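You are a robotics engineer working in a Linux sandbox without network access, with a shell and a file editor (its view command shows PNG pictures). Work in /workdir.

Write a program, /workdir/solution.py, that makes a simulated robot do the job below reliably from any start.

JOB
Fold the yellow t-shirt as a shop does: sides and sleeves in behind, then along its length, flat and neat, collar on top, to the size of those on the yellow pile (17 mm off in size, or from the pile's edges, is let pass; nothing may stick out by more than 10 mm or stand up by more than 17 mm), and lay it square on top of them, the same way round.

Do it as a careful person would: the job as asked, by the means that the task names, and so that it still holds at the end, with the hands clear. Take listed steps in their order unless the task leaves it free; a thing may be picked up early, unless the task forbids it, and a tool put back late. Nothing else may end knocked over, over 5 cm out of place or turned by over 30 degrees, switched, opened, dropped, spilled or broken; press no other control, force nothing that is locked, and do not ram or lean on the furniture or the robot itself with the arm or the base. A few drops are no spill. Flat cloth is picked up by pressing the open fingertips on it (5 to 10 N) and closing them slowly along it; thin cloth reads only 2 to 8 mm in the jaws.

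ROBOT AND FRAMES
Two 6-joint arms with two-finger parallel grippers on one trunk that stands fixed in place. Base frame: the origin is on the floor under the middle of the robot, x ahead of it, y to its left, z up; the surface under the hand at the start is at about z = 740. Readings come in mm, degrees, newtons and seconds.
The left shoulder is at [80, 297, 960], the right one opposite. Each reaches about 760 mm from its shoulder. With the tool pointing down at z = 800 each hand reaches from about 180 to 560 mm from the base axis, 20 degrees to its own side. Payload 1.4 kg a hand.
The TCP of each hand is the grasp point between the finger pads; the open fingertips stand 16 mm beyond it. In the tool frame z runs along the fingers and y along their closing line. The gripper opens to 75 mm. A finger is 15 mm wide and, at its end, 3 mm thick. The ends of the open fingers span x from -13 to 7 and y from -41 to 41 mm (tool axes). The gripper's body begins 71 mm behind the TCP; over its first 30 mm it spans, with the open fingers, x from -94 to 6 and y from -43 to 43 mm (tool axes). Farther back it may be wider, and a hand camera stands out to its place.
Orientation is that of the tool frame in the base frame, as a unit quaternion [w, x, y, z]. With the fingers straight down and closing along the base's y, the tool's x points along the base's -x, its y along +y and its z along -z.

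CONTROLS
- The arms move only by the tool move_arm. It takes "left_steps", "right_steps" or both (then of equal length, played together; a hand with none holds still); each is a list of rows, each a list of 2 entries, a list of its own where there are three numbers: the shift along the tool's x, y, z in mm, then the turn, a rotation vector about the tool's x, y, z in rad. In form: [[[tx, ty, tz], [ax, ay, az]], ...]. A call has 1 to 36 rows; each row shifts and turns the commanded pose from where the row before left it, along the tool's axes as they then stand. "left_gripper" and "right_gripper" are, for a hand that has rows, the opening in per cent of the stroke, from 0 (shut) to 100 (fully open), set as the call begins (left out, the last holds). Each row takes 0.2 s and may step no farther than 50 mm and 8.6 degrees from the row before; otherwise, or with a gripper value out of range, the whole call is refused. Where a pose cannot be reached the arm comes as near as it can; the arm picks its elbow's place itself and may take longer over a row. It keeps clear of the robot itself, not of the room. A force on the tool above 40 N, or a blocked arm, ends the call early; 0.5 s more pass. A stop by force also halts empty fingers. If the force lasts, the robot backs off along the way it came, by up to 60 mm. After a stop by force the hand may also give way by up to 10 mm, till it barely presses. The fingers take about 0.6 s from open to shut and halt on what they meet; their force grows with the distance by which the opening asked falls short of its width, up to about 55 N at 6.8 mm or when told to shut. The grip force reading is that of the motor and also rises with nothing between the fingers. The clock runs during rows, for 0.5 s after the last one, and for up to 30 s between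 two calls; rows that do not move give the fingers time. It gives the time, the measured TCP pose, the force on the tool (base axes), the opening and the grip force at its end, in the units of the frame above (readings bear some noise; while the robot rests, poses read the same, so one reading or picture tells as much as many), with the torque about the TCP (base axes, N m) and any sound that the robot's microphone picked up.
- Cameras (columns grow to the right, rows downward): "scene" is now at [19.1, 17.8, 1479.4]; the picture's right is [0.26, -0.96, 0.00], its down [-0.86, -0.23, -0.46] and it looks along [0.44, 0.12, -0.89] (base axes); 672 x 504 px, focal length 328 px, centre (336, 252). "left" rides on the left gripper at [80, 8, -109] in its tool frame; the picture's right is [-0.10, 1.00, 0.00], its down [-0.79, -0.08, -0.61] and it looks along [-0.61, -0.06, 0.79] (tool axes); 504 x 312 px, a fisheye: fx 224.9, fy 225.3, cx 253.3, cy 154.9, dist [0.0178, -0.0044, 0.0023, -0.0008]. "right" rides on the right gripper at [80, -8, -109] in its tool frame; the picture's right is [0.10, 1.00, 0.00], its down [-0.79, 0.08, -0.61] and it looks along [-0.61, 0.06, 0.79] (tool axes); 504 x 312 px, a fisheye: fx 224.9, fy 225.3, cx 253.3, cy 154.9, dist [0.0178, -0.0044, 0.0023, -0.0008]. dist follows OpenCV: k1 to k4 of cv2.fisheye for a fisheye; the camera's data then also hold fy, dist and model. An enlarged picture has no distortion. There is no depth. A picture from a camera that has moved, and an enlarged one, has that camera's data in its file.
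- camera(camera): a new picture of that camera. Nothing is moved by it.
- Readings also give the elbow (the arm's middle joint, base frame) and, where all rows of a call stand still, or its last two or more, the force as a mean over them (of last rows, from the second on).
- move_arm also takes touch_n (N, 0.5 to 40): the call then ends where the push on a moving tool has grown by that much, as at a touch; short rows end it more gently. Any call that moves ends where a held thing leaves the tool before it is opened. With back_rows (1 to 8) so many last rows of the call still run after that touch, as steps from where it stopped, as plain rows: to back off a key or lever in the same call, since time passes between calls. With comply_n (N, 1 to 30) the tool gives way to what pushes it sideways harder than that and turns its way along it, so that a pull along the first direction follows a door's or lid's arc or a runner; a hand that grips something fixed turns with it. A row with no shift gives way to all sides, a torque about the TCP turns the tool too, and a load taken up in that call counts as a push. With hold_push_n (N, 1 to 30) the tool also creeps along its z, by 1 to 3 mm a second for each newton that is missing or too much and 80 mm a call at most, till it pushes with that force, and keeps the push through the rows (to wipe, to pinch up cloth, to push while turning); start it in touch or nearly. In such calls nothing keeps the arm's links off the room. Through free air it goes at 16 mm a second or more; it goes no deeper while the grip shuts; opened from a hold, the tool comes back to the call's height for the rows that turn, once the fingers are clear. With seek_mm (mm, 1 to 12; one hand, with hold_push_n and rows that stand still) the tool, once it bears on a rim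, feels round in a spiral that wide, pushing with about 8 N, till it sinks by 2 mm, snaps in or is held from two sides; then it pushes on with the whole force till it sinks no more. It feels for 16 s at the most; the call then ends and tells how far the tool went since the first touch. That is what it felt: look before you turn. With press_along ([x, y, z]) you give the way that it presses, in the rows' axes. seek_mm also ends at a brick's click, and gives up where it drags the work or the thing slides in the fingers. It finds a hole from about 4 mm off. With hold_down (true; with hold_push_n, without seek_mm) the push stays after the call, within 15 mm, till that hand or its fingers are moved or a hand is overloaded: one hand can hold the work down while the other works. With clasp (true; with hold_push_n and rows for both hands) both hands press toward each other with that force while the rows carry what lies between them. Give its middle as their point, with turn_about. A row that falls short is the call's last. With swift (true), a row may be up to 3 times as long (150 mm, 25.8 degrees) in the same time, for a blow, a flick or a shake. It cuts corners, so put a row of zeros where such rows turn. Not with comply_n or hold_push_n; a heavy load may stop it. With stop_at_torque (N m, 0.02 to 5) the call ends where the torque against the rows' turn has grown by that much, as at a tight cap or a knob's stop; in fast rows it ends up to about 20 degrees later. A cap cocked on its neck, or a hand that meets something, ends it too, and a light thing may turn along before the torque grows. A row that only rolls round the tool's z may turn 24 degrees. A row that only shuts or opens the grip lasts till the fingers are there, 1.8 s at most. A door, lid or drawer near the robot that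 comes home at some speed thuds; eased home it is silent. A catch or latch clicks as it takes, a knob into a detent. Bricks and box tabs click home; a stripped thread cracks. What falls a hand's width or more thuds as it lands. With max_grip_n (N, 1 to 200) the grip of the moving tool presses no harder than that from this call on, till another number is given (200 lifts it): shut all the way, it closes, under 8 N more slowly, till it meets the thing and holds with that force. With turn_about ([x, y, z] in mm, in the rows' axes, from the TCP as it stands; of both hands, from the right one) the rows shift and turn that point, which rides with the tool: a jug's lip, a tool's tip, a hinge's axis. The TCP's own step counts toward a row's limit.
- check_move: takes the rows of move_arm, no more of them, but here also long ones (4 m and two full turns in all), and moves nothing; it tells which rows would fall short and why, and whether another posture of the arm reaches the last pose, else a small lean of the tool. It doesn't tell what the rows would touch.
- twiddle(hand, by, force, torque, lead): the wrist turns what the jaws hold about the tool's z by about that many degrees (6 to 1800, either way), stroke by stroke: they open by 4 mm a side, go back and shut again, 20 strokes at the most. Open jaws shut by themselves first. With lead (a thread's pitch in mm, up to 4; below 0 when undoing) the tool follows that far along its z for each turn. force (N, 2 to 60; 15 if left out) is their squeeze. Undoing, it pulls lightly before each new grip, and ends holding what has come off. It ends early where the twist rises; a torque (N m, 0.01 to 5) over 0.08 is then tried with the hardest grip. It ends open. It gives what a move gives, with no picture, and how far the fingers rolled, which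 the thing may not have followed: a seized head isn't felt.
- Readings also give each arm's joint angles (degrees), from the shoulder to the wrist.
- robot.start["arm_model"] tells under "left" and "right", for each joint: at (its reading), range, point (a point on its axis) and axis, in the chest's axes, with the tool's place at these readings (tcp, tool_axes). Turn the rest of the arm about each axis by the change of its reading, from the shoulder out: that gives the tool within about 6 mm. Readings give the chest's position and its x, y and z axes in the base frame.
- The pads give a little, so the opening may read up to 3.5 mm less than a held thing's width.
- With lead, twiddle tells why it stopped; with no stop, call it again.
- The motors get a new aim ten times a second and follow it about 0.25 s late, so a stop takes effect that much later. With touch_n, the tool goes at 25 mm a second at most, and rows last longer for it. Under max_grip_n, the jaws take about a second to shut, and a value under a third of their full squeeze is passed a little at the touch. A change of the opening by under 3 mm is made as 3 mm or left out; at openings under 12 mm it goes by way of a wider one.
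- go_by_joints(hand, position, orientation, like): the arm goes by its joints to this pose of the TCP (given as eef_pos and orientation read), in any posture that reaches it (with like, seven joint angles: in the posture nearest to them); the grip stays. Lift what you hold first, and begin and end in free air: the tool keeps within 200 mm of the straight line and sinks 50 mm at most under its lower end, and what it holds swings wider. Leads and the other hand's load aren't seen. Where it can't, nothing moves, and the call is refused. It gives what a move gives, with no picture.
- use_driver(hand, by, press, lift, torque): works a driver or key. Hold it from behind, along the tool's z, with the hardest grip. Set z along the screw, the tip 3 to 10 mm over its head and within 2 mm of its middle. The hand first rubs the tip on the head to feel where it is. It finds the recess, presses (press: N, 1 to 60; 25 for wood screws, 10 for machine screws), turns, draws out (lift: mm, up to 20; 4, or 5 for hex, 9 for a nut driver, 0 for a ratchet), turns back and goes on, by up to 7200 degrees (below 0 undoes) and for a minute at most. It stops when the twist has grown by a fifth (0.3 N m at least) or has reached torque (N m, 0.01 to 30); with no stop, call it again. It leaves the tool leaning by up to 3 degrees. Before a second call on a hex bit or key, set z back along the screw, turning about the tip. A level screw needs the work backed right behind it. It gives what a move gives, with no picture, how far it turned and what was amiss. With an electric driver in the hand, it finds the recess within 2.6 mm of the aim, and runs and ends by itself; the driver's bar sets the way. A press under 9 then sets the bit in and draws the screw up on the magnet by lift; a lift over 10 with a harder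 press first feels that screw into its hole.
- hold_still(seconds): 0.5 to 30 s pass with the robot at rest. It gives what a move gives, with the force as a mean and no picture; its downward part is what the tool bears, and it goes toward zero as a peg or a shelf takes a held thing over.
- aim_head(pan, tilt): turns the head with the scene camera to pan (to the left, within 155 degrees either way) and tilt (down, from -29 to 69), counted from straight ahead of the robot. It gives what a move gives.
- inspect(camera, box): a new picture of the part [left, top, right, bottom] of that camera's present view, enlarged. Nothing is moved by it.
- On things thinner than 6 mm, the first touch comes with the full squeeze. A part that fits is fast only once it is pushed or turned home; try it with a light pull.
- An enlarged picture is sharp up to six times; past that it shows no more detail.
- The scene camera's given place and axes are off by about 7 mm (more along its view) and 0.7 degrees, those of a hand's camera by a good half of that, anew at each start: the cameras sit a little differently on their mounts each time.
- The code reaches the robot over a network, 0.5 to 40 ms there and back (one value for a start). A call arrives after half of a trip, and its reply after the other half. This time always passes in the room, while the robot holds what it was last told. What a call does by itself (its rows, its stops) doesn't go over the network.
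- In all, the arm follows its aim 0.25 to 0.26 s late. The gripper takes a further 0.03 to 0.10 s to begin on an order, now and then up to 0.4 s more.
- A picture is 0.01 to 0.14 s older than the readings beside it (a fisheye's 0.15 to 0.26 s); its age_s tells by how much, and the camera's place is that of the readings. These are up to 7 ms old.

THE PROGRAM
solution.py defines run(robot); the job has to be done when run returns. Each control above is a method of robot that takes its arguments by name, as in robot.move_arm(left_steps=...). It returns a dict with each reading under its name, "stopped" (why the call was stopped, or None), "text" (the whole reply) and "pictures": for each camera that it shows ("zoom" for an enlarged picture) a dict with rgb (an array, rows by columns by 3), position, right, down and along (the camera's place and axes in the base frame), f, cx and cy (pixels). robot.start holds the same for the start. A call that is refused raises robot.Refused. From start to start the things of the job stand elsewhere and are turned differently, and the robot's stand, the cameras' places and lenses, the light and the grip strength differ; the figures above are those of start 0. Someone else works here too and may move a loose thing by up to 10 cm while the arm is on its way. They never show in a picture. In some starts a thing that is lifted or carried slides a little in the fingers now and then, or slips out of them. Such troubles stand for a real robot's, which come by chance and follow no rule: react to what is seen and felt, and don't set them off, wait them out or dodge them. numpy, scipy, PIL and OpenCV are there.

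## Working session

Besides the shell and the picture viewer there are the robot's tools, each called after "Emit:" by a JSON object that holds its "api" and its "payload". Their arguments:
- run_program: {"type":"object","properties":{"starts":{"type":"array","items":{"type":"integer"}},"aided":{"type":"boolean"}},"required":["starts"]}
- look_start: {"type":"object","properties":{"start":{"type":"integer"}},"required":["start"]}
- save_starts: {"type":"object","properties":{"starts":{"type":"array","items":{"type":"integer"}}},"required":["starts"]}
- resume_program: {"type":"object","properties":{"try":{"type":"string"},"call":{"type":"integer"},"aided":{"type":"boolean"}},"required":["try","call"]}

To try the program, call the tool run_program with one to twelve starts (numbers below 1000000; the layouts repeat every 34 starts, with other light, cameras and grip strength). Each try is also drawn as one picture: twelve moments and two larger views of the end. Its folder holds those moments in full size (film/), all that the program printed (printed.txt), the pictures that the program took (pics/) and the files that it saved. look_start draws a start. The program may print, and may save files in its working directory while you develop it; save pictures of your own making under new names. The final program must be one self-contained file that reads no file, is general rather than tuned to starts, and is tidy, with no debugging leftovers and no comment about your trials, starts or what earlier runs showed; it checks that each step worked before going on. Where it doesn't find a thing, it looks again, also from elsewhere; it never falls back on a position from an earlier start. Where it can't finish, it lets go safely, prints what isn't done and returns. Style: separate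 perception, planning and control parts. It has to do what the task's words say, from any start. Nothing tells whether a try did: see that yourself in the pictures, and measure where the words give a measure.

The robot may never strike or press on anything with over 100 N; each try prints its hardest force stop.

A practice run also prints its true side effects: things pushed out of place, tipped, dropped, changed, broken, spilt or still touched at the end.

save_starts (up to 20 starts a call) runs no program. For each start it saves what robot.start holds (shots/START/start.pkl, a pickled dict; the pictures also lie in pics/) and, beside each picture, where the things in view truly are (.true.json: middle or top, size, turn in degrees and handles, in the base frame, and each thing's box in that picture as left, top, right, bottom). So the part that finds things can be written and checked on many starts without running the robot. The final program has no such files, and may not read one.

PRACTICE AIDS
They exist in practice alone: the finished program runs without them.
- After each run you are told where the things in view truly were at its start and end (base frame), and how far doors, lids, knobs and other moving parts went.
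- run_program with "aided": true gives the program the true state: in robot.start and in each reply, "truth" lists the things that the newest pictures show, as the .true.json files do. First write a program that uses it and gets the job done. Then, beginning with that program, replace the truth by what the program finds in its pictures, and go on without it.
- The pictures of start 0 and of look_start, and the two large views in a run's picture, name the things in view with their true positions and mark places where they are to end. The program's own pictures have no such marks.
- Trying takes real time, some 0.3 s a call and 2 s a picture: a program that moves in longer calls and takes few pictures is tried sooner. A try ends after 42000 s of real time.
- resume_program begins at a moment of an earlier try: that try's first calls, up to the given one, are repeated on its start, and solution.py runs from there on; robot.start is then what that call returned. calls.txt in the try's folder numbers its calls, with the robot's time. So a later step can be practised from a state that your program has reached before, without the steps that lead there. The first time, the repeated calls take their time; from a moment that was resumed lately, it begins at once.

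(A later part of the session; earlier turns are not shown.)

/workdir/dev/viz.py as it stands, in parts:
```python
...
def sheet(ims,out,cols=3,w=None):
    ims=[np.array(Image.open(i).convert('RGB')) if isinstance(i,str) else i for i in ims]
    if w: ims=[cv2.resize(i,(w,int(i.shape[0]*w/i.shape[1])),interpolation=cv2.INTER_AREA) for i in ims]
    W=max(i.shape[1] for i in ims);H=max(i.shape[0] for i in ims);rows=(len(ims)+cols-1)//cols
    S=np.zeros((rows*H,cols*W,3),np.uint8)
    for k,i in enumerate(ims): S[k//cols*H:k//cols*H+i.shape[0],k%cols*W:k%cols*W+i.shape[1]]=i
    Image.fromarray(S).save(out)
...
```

```bash
cd /workdir/dev; for r in 033 035 036; do python3 ends.py $r | cut -c1-190; done
```

```text
== 033_start2244
   table top 45 mid 14 end 228 width 188
   top 37 mid 11 c [-13.   3.] corners (-111,-87,6) (96,-100,4) (106,74,21) (-106,96,12) neck [109. -12.] 1 | survey [3, 1, -4] slab [0. 0.] 0
== 033_start2246
   table top 53 mid 14 end 236 width 188
   table top 47 mid 13 end 234 width 194
   top 35 mid 11 c [-8. 13.] corners (-112,-85,10) (99,-93,3) (103,106,16) (-100,109,12) neck [117.   2.] 0 | survey [6, 9, -5] slab [0. 0.] 0
   top 42 mid 12 c [-15.   5.] corners (-111,-96,10) (96,-99,3) (92,100,18) (-112,93,21) neck [109.  -1.] 1 | survey [-4, 1, -3] slab [0. 0.] 0
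== 033_start2259
   table top 47 mid 14 end 244 width 192
   table top 46 mid 13 end 241 width 197
   top 42 mid 11 c [-8.  5.] corners (-110,-84,15) (111,-95,-2) (86,111,-1) (-97,90,18) neck [122.   3.] -6 | survey [3, 0, 1] slab [-0. -1.] 0
== 033_start2264
   table top 48 mid 13 end 239 width 191
   table top 43 mid 12 end 236 width 191
   top 49 mid 11 c [-27.  36.] corners (-121,-44,-1) (90,-71,1) (74,114,7) (-125,126,8) neck [83. 19.] 1 | survey [1, -6, 6] slab [ 20. -29.] 5
== 033_start2265
   table top 41 mid 15 end 223 width 177
   table top 48 mid 15 end 221 width 191
   top 42 mid 13 c [-11.  12.] corners (-102,-81,22) (82,-87,8) (92,99,5) (-103,99,6) neck [97.  5.] 6 | survey [-1, 1, 0] slab [0. 0.] 0
== 033_start2268
   table top 41 mid 12 end 238 width 180
   table top 37 mid 12 end 234 width 183
   top 43 mid 12 c [-5.  7.] corners (-99,-80,3) (114,-83,-3) (87,107,13) (-105,99,17) neck [111.  14.] 2 | survey [7, 3, 1] slab [ 1. -3.] 1
== 033_start2269
   table top 55 mid 16 end 215 width 172
   table top 44 mid 15 end 219 width 174
   top 39 mid 13 c [-11.   0.] corners (-103,-92,13) (89,-96,4) (78,95,5) (-106,85,20) neck [ 99. -20.] 4 | survey [0, -3, 0] slab [0. 0.] 0
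== 033_start2273
   table top 43 mid 14 end 223 width 188
   table top 45 mid 14 end 219 width 199
   top 42 mid 11 c [-10.   5.] corners (-109,-87,13) (93,-91,14) (90,103,0) (-104,91,11) neck [97.  6.] 5 | survey [3, 4, 3] slab [-1. -1.] -1
== 033_start2274
   table top 53 mid 15 end 220 width 177
   table top 48 mid 14 end 223 width 179
   top 41 mid 13 c [-1.  3.] corners (-96,-90,9) (112,-88,16) (101,93,9) (-101,91,18) neck [108.  -5.] 1 | survey [7, 4, -3] slab [0. 0.] 0
== 033_start2275
   table top 45 mid 14 end 233 width 188
   table top 44 mid 14 end 237 width 195
   top 39 mid 13 c [-10.  -9.] corners (-109,-100,21) (97,-106,-2) (98,69,29) (-101,80,16) neck [109. -10.] 1 | survey [2, -16, 2] slab [0. 0.] 0
   top 39 mid 12 c [-12.  -3.] corners (-114,-94,21) (98,-99,2) (92,81,27) (-105,86,27) neck [103.  -0.] 1 | survey [-1, -12, -3] slab [0. 0.] 0
   top 41 mid 12 c [-13.   2.] corners (-111,-93,22) (100,-90,-2) (85,90,32) (-109,87,24) neck [102.  14.] 1 | survey [-1, -5, 1] slab [0. 0.] 0
== 033_start2276
   table top 47 mid 15 end 224 width 193
   table top 46 mid 15 end 216 width 196
   top 46 mid 14 c [-9. -7.] corners (-112,-91,4) (95,-118,9) (83,86,33) (-94,96,26) neck [ 92. -30.] 1 | survey [-4, -1, -4] slab [0. 0.] 1
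== 033_start2277
   table top 44 mid 13 end 228 width 188
   table top 39 mid 13 end 231 width 190
   top 29 mid 11 c [-8.  4.] corners (-120,-81,9) (105,-99,0) (108,85,11) (-97,101,13) neck [113.  -1.] 1 | survey [2, 3, 1] slab [0. 0.] 0
== 035_start2351
   table top 39 mid 13 end 233 width 188
   table top 37 mid 13 end 228 width 191
   top 33 mid 11 c [-12.   5.] corners (-103,-90,11) (102,-93,0) (89,101,15) (-111,95,6) neck [109.   5.] 1 | survey [3, 0, -1] slab [0. 0.] 0
== 035_start2359
   table top 42 mid 14 end 234 width 182
   table top 46 mid 14 end 231 width 190
   top 39 mid 12 c [-9.  9.] corners (-115,-72,15) (88,-100,6) (108,80,19) (-105,99,11) neck [106.  -2.] 1 | survey [7, 1, -1] slab [0. 0.] 0
== 035_start2363
   table top 44 mid 15 end 232 width 178
   table top 43 mid 14 end 228 width 186
   table top 43 mid 14 end 228 width 184
   top 42 mid 13 c [-14.  12.] corners (-101,-83,14) (90,-85,0) (82,105,20) (-109,92,22) neck [99. -4.] 1 | survey [-3, 1, -1] slab [0. 0.] 0
== 035_start2366
   table top 42 mid 14 end 234 width 186
   table top 42 mid 14 end 241 width 184
   top 37 mid 10 c [-23.  43.] corners (-91,-69,20) (108,-12,0) (58,150,-10) (-131,99,6) neck [96. 72.] 1 | survey [-19, 34, 19] slab [ 0. -1.] -1
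   top 43 mid 14 c [-10.  15.] corners (-107,-70,16) (100,-81,6) (100,86,31) (-99,102,21) neck [109.   6.] 1 | survey [3, 4, -8] slab [-1. -1.] -1
   top 43 mid 13 c [-13.   9.] corners (-105,-84,13) (102,-82,5) (94,87,32) (-108,89,20) neck [107.   6.] 1 | survey [-3, -1, -3] slab [-1. -1.] -1
== 035_start2370
   table top 46 mid 15 end 223 width 180
   table top 44 mid 15 end 224 width 177
   top 38 mid 13 c [-25.  28.] corners (-93,-78,23) (105,-45,7) (55,131,14) (-131,94,1) neck [86. 43.] 1 | survey [-21, 23, 18] slab [ 0. -1.] 0
   top 43 mid 13 c [-7. 10.] corners (-85,-89,7) (122,-71,7) (77,105,22) (-114,85,30) neck [106.  13.] 1 | survey [1, 10, 13] slab [-1. -0.] 0
   top 44 mid 13 c [-7.  5.] corners (-87,-90,5) (112,-86,8) (65,110,-8) (-109,87,30) neck [107.  -5.] 1 | survey [1, 4, 13] slab [-1. -0.] 0
   top 44 mid 13 c [-5.  1.] corners (-89,-90,5) (116,-85,9) (70,105,-2) (-104,86,32) neck [108. -12.] 1 | survey [4, -1, 13] slab [-1. -0.] 0
   top 47 mid 13 c [-7.  5.] corners (-94,-87,6) (108,-91,16) (69,107,-3) (-100,82,26) neck [107. -10.] 1 | survey [-2, 4, 8] slab [-1. -0.] 0
== 035_start2373
   table top 39 mid 14 end 220 width 186
   table top 38 mid 14 end 222 width 188
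   top 41 mid 13 c [-14.  18.] corners (-110,-70,29) (91,-76,1) (87,109,21) (-102,112,11) neck [98.  4.] 1 | survey [-7, 14, -3] slab [0. 0.] 0
   top 41 mid 13 c [-9. 10.] corners (-99,-84,25) (95,-85,2) (89,102,23) (-101,103,18) neck [102.  -3.] 1 | survey [0, 5, -2] slab [1. 0.] 0
== 035_start2376
   table top 49 mid 14 end 228 width 190
   table top 44 mid 14 end 228 width 189
   top 36 mid 11 c [-15.  26.] corners (-85,-83,19) (122,-41,4) (63,136,7) (-130,86,15) neck [106.  57.] 1 | survey [-7, 22, 17] slab [0. 0.] 0
   top 36 mid 12 c [-13.   9.] corners (-103,-86,16) (106,-84,3) (87,99,22) (-111,95,13) neck [109.  14.] 1 | survey [-3, 5, 2] slab [0. 0.] 0
== 035_start2378
   table top 51 mid 15 end 238 width 182
   table top 44 mid 14 end 240 width 186
   top 38 mid 10 c [-25.  26.] corners (-95,-84,12) (109,-43,2) (59,125,13) (-139,93,7) neck [98. 44.] 1 | survey [-11, 16, 6] slab [0. 0.] 0
   top 34 mid 11 c [-20.  17.] corners (-98,-87,9) (109,-66,4) (70,111,12) (-132,93,12) neck [103.  24.] 1 | survey [-8, 8, -2] slab [0. 0.] 0
== 035_start2400
   table top 38 mid 13 end 227 width 190
   table top 37 mid 13 end 230 width 190
   top 38 mid 8 c [-28.  40.] corners (-91,-79,7) (106,-1,15) (27,152,-40) (-149,92,-7) neck [82. 82.] 2 | survey [-20, 30, 14] slab [0. 0.] 0
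   top 32 mid 8 c [-28.  40.] corners (-90,-79,6) (108,-9,1) (31,148,-36) (-148,93,-1) neck [84. 78.] 2 | survey [-16, 17, 1] slab [0. 0.] 0
   top 30 mid 7 c [-28.  40.] corners (-91,-78,6) (108,-7,1) (30,149,-35) (-149,91,1) neck [83. 80.] 2 | survey [-11, 16, 2] slab [ 1. -1.] 0
   top 31 mid 8 c [-26.  36.] corners (-93,-79,5) (109,-18,1) (36,145,-27) (-146,91,6) neck [87. 70.] 1 | survey [-7, 18, 0] slab [1. 2.] 1
   top 32 mid 9 c [-26.  31.] corners (-86,-84,1) (111,-25,0) (38,142,-3) (-141,86,7) neck [86. 64.] 1 | survey [-15, 25, 10] slab [1. 9.] 1
== 035_start2404
   table top 50 mid 15 end 232 width 183
   table top 46 mid 14 end 239 width 184
   top 33 mid 11 c [-25.  32.] corners (-95,-81,16) (100,-39,10) (51,141,5) (-140,92,2) neck [90. 45.] 2 | survey [-17, 33, 16] slab [0. 0.] 0
   top 46 mid 12 c [-18.  22.] corners (-97,-85,10) (93,-76,8) (64,115,10) (-123,97,6) neck [102.   4.] 5 | survey [0, 11, 2] slab [0. 0.] 0
== 035_start2410
   table top 45 mid 14 end 227 width 181
   table top 40 mid 13 end 232 width 181
   top 38 mid 10 c [-23.  36.] corners (-94,-81,17) (105,-41,8) (55,140,5) (-133,102,2) neck [96. 46.] 1 | survey [-19, 34, 18] slab [-1. -1.] -1
   top 38 mid 12 c [-18.  10.] corners (-109,-84,12) (77,-101,0) (88,82,27) (-106,107,9) neck [100. -25.] 1 | survey [-5, 4, -4] slab [-1. -1.] -1
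== 035_start2412
   table top 43 mid 15 end 226 width 170
   table top 40 mid 14 end 224 width 171
   top 34 mid 10 c [-21.  38.] corners (-93,-71,13) (115,-29,1) (46,147,3) (-133,97,12) neck [98. 69.] 1 | survey [-18, 35, 17] slab [ 0. -1.] 0
   top 37 mid 13 c [-2.  9.] corners (-97,-77,12) (124,-61,15) (91,93,25) (-95,94,15) neck [118.   6.] 0 | survey [15, 5, 0] slab [ 0. -1.] 0
   top 39 mid 13 c [-13.   3.] corners (-109,-82,24) (111,-73,13) (84,84,25) (-103,90,12) neck [109.  -3.] 1 | survey [0, 3, 1] slab [ 0. -1.] 0
== 036_start2434
   table top 47 mid 15 end 224 width 187
   table top 44 mid 14 end 225 width 191
   top 41 mid 13 c [-4. -5.] corners (-79,-117,17) (105,-88,9) (70,113,-5) (-104,62,6) neck [104.  10.] 1 | survey [3, -9, 11] slab [0. 0.] 0
   top 40 mid 12 c [-6. -1.] corners (-84,-113,18) (106,-84,16) (66,116,-10) (-114,62,17) neck [101.  13.] 1 | survey [0, -6, 9] slab [0. 0.] 0
   top 43 mid 13 c [-8.  3.] corners (-89,-107,20) (105,-79,20) (69,111,21) (-109,77,21) neck [98. 17.] 1 | survey [-1, -1, 9] slab [0. 0.] 0
   top 39 mid 12 c [-14.   0.] corners (-96,-108,22) (93,-88,17) (64,113,-11) (-113,74,18) neck [94. 10.] 1 | survey [-11, -3, 7] slab [0. 0.] 0
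== 036_start2438
   table top 46 mid 14 end 228 width 192
   table top 40 mid 14 end 235 width 194
   top 34 mid 11 c [-14.   1.] corners (-87,-118,7) (117,-71,0) (70,108,20) (-128,63,24) neck [103.  37.] 1 | survey [-9, -1, 14] slab [0. 0.] 0
   top 37 mid 11 c [-14.   7.] corners (-96,-110,10) (116,-71,5) (74,109,15) (-119,80,19) neck [102.  37.] 1 | survey [-8, 3, 10] slab [0. 0.] 0
   top 37 mid 11 c [-13.   0.] corners (-96,-114,5) (107,-87,7) (80,98,19) (-117,77,22) neck [104.  23.] 1 | survey [-8, -4, 8] slab [0. 0.] 0
   top 41 mid 11 c [-12.   9.] corners (-111,-94,9) (102,-88,8) (90,97,16) (-104,98,25) neck [106.  21.] 1 | survey [-2, 6, 3] slab [0. 0.] 0
   top 38 mid 11 c [-16.   7.] corners (-116,-95,6) (95,-94,6) (89,93,18) (-111,96,31) neck [104.  15.] 1 | survey [-6, 5, 3] slab [0. 0.] 0
== 036_start2444
   table top 45 mid 14 end 231 width 183
   table top 42 mid 13 end 237 width 184
   top 36 mid 12 c [-15.  -0.] corners (-84,-116,13) (119,-70,5) (59,114,30) (-128,63,12) neck [101.  31.] 1 | survey [-8, -5, 14] slab [-1. -1.] -1
   top 40 mid 12 c [-16.   8.] corners (-102,-101,5) (116,-69,10) (64,119,25) (-122,77,28) neck [101.  32.] 1 | survey [-11, 0, 9] slab [-1. -1.] -1
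   top 39 mid 13 c [-16.   5.] corners (-93,-107,12) (107,-78,10) (68,111,29) (-123,76,27) neck [100.  22.] 1 | survey [-10, -1, 9] slab [-1. -1.] -1
   top 44 mid 12 c [-16.  14.] corners (-109,-87,15) (103,-79,12) (77,114,23) (-113,95,33) neck [102.  22.] 1 | survey [-13, 14, 12] slab [-1. -1.] -1
   top 48 mid 13 c [-15.  -2.] corners (-113,-87,12) (77,-115,-9) (56,103,-1) (-100,95,28) neck [103. -26.] 1 | survey [-4, -7, -6] slab [-1. -1.] -1
   top 47 mid 12 c [-20.  -2.] corners (-122,-83,11) (109,-82,7) (53,102,0) (-102,96,25) neck [101. -28.] 1 | survey [-12, -13, -14] slab [-1. -1.] -1
== 036_start2450
   table top 48 mid 14 end 220 width 188
   table top 48 mid 13 end 222 width 192
   top 38 mid 11 c [-7. 21.] corners (-111,-70,22) (102,-78,9) (87,127,11) (-100,105,5) neck [113.  13.] 1 | survey [4, 21, 1] slab [0. 0.] 0
   top 43 mid 13 c [-13.   8.] corners (-116,-85,16) (85,-94,6) (86,108,14) (-102,99,16) neck [100.  -8.] 1 | survey [-6, 6, -5] slab [0. 0.] 0
   top 43 mid 12 c [-21.   5.] corners (-126,-81,17) (72,-103,4) (82,103,14) (-107,99,15) neck [ 95. -13.] 1 | survey [-17, 7, -6] slab [0. 0.] 0
== 036_start2468
   table top 35 mid 13 end 241 width 189
   table top 41 mid 13 end 238 width 192
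   top 33 mid 10 c [  0. -20.] corners (-66,-139,-6) (137,-67,-15) (78,105,18) (-120,32,27) neck [123.  15.] -7 | survey [0, -39, 18] slab [ -3. -11.] -9
   top 43 mid 12 c [-11.   9.] corners (-110,-86,17) (112,-78,-4) (92,110,13) (-105,85,39) neck [116.  12.] 1 | survey [-5, -2, -7] slab [ -3. -11.] -9
   top 41 mid 12 c [-15.   6.] corners (-113,-89,17) (104,-85,-4) (91,104,15) (-108,84,36) neck [112.   5.] 1 | survey [-7, -4, -7] slab [ -2. -11.] -9
== 036_start2472
   table top 48 mid 15 end 228 width 183
   table top 44 mid 14 end 231 width 198
   top 39 mid 7 c [-24. -41.] corners (-83,-149,-32) (105,-104,-1) (46,72,29) (-145,14,8) neck [84. -7.] 1 | survey [-25, -50, 22] slab [0. 0.] 0
   top 40 mid 12 c [-1. -2.] corners (-75,-118,18) (125,-65,-4) (88,109,18) (-115,61,15) neck [108.  40.] 1 | survey [3, -5, 15] slab [0. 0.] 0
   top 38 mid 11 c [-1.  3.] corners (-81,-107,8) (126,-66,-1) (74,124,17) (-107,71,19) neck [111.  39.] 1 | survey [4, -3, 11] slab [0. 0.] 0
   top 39 mid 11 c [0. 9.] corners (-87,-96,11) (123,-68,0) (83,125,10) (-101,83,22) neck [116.  38.] 0 | survey [9, 0, 10] slab [0. 0.] 0
   top 39 mid 11 c [ 0. 18.] corners (-95,-78,11) (119,-70,3) (90,126,2) (-93,101,21) neck [117.  38.] -2 | survey [9, 8, 7] slab [0. 0.] 0
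   top 37 mid 11 c [-4. 16.] corners (-105,-79,22) (110,-77,4) (91,122,7) (-95,102,17) neck [114.  31.] 0 | survey [8, 8, 5] slab [0. 0.] 0
== 036_start2478
   table top 51 mid 14 end 230 width 192
   table top 44 mid 13 end 230 width 199
   top 39 mid 10 c [-12. -18.] corners (-90,-134,-4) (107,-98,8) (72,90,28) (-124,64,15) neck [112. -21.] 1 | survey [-6, -24, 7] slab [ 0. -1.] 0
   top 40 mid 11 c [-10.  -4.] corners (-105,-109,5) (103,-93,11) (80,102,17) (-108,93,19) neck [110. -16.] 1 | survey [-2, -10, 1] slab [ 0. -1.] 0
   top 37 mid 10 c [-15.  -9.] corners (-107,-112,13) (98,-100,10) (77,95,23) (-114,85,18) neck [107. -23.] 1 | survey [-11, -13, 0] slab [0. 0.] 0
== 036_start2480
   table top 70 mid 17 end 232 width 188
   table top 62 mid 16 end 238 width 198
   top 34 mid 11 c [-19.  -4.] corners (-105,-104,18) (97,-95,13) (77,98,22) (-123,83,7) neck [98.  4.] 1 | survey [-12, -3, 5] slab [0. 0.] 0
   top 38 mid 12 c [-16.   1.] corners (-105,-98,20) (99,-88,12) (79,99,32) (-113,94,8) neck [99. 12.] 1 | survey [-4, 2, 6] slab [0. 0.] 0
   top 36 mid 11 c [-22.  -4.] corners (-110,-103,16) (90,-96,11) (76,94,29) (-120,88,5) neck [95.  3.] 1 | survey [-20, -3, 3] slab [0. 0.] 0
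== 036_start2506
   table top 51 mid 15 end 230 width 189
   table top 42 mid 14 end 241 width 193
   top 41 mid 12 c [-13.  -6.] corners (-81,-119,16) (105,-79,9) (58,113,7) (-123,67,7) neck [96. 16.] 1 | survey [-3, -9, 12] slab [0. 0.] 0
   top 37 mid 12 c [-12.   2.] corners (-96,-103,8) (103,-80,11) (75,102,33) (-113,84,20) neck [98. 16.] 1 | survey [1, -3, 5] slab [0. 0.] 0
== 036_start2512
   table top 51 mid 14 end 230 width 185
   table top 48 mid 14 end 233 width 184
   top 40 mid 12 c [-22.  -0.] corners (-108,-100,6) (90,-88,0) (68,98,27) (-128,70,2) neck [93.  6.] 1 | survey [-18, -7, 4] slab [-3. -4.] -2
   top 43 mid 12 c [-15.   8.] corners (-111,-87,8) (94,-87,0) (83,94,39) (-113,89,4) neck [100.   8.] 1 | survey [-10, -3, -1] slab [-3. -4.] -2
   top 42 mid 12 c [-22.   5.] corners (-113,-91,12) (85,-91,1) (78,91,38) (-120,85,4) neck [95.  3.] 1 | survey [-19, -3, -2] slab [-3. -4.] -2
== 036_start2540
   table top 44 mid 14 end 232 width 174
   table top 40 mid 14 end 227 width 188
   top 37 mid 9 c [-13. -32.] corners (-83,-132,-8) (111,-98,-23) (71,78,13) (-128,31,10) neck [106.  -9.] 1 | survey [-10, -43, 17] slab [0. 0.] 0
   top 43 mid 12 c [-18.  -8.] corners (-117,-97,4) (96,-106,0) (84,82,8) (-103,78,28) neck [102. -10.] 1 | survey [-6, -15, -5] slab [0. 0.] 0
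   top 39 mid 12 c [-15.   2.] corners (-109,-96,7) (106,-86,2) (79,101,19) (-108,82,23) neck [103.  14.] 1 | survey [-3, -3, 2] slab [0. 0.] 0
   top 41 mid 12 c [-19.   1.] corners (-111,-96,17) (100,-92,4) (80,97,18) (-111,81,22) neck [102.   9.] 1 | survey [-5, 0, 2] slab [0. 0.] 0
== 036_start2546
   table top 43 mid 16 end 222 width 176
   table top 41 mid 15 end 229 width 181
   top 41 mid 14 c [-15. -16.] corners (-91,-126,10) (100,-88,22) (65,92,7) (-126,41,12) neck [90.  3.] 18 | survey [-6, -21, 12] slab [0. 0.] 0
   top 42 mid 14 c [-16.  -2.] corners (-111,-95,16) (91,-89,26) (65,100,15) (-112,76,20) neck [89.  5.] 14 | survey [-7, -7, 3] slab [0. 0.] 0
   top 41 mid 14 c [-21.  -3.] corners (-115,-97,15) (80,-97,22) (74,89,3) (-117,75,17) neck [85. -1.] 13 | survey [-13, -11, 0] slab [0. 0.] 0
```

```bash
cd /workdir; ls runs/035_start2351 runs/035_start2351/film runs/035_start2351/pics | head -120; cat dev/t56.py; cat dev/tops.py
```

```text
runs/035_start2351:
bare1.pkl
calls.txt
film
film.png
log.txt
pics
printed.txt
solution.py
survey1.pkl
top_bare1.png
top_end1.png
top_flap1.png
top_follow1.png
top_follow2.png
top_follow3.png
top_follow4.png
top_follow5.png
top_open1.png
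top_open2.png
top_packet1.png
top_packet2.png
top_strip1.png
top_survey1.png

runs/035_start2351/film:
00_0s.png
01_13s.png
02_29s.png
03_46s.png
04_65s.png
05_82s.png
06_108s.png
07_128s.png
08_150s.png
09_180s.png
10_215s.png
11_240s.png

runs/035_start2351/pics:
000_left.json
000_left.png
000_right.json
000_right.png
000_scene.json
000_scene.png
007_scene.json
007_scene.png
008_zoom.json
008_zoom.png
013_zoom.json
013_zoom.png
014_left.json
014_left.png
016_right.json
016_right.png
055_zoom.json
055_zoom.png
060_zoom.json
060_zoom.png
061_left.json
061_left.png
062_right.json
062_right.png
086_zoom.json
086_zoom.png
092_zoom.json
092_zoom.png
093_left.json
093_left.png
094_right.json
094_right.png
103_zoom.json
103_zoom.png
115_zoom.json
115_zoom.png
120_zoom.json
120_zoom.png
121_left.json
121_left.png
122_right.json
122_right.png
133_zoom.json
133_zoom.png
145_zoom.json
145_zoom.png
146_zoom.json
146_zoom.png
148_right.json
148_right.png
152_zoom.json
152_zoom.png
153_right.json
153_right.png
158_zoom.json
158_zoom.png
160_zoom.json
160_zoom.png
171_zoom.json
171_zoom.png
172_zoom.json
172_zoom.png
173_zoom.json
173_zoom.png
176_zoom.json
176_zoom.png
177_right.json
177_right.png
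182_zoom.json
182_zoom.png
184_zoom.json
184_zoom.png
187_zoom.json
187_zoom.png
189_zoom.json
189_zoom.png
191_zoom.json
191_zoom.png
193_zoom.json
193_zoom.png
import sys,glob,numpy as np,cv2
from viz import sheet
from PIL import Image
# t56.py RUN starts n : the last n zoom pictures of each start
ims=[]; n=int(sys.argv[3]); w=1800//n
for s in sys.argv[2].split(','):
    fs=sorted(glob.glob(f'/workdir/runs/{sys.argv[1]}_start{s}/pics/*_zoom.png'))[-n:]
    for f in fs:
        im=np.array(Image.open(f).convert('RGB')); h0,w0=im.shape[:2]; im=im[:, (w0-h0)//2:(w0+h0)//2] if w0>h0 else im
        im=cv2.resize(im,(w,w),interpolation=cv2.INTER_AREA); im=np.clip(im*1.4,0,255).astype(np.uint8); cv2.putText(im,s+' '+f[-12:-9],(5,16),0,.5,(255,255,255),2); ims.append(im)
sheet(ims,'/tmp/a.png',n)
import sys,glob,os,numpy as np,cv2
from viz import sheet
from PIL import Image
# tops.py RUN names(comma) width [starts]
runs=sorted(glob.glob(f'/workdir/runs/{sys.argv[1]}_start*'),key=lambda p:int(p.split('start')[-1].split('_')[0]))
if len(sys.argv)>4: runs=[r for r in runs if r.split('start')[-1] in sys.argv[4].split(',')]
names=sys.argv[2].split(','); w=int(sys.argv[3]); ims=[]
runs=[r for r in runs if any(os.path.exists(f'{r}/top_{n}.png') for n in names)]
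for r in runs:
    for n in names:
        f=f'{r}/top_{n}.png'
        i=np.array(Image.open(f).convert('RGB')) if os.path.exists(f) else np.zeros((560,560,3),np.uint8)
        i=cv2.resize(i,(w,int(w*i.shape[0]/i.shape[1])),interpolation=cv2.INTER_AREA); cv2.putText(i,r.split('start')[-1]+':'+n,(3,14),0,.5,(255,255,255),2); cv2.putText(i,r.split('start')[-1]+':'+n,(3,14),0,.5,(0,0,0),1); ims.append(i)
cols=max(1,1700//w//len(names))*len(names)
sheet(ims,'/tmp/a.png',cols)
```

```bash
cd /workdir/dev; cat > t78.py <<'EOF'
import sys,glob,numpy as np,cv2
from viz import sheet
from PIL import Image
ims=[]
for s in sys.argv[1].split(','):
    d=glob.glob(f'/workdir/runs/0??_start{s}')[0]
    f=sorted(glob.glob(f'{d}/pics/*_zoom.png'))[-1]
    im=np.array(Image.open(f).convert('RGB')); h0,w0=im.shape[:2]; im=im[:, (w0-h0)//2:(w0+h0)//2] if w0>h0 else im
    im=cv2.resize(im,(600,600),interpolation=cv2.INTER_CUBIC); im=np.clip(im*1.3,0,255).astype(np.uint8); cv2.putText(im,s,(5,16),0,.5,(255,255,255),2); ims.append(im)
sheet(ims,'/tmp/a.png',3)
EOF
python3 t78.py 2351,2277,2376,2363,2273,2268,2450,2259,2274
```

```text
(no output)
```

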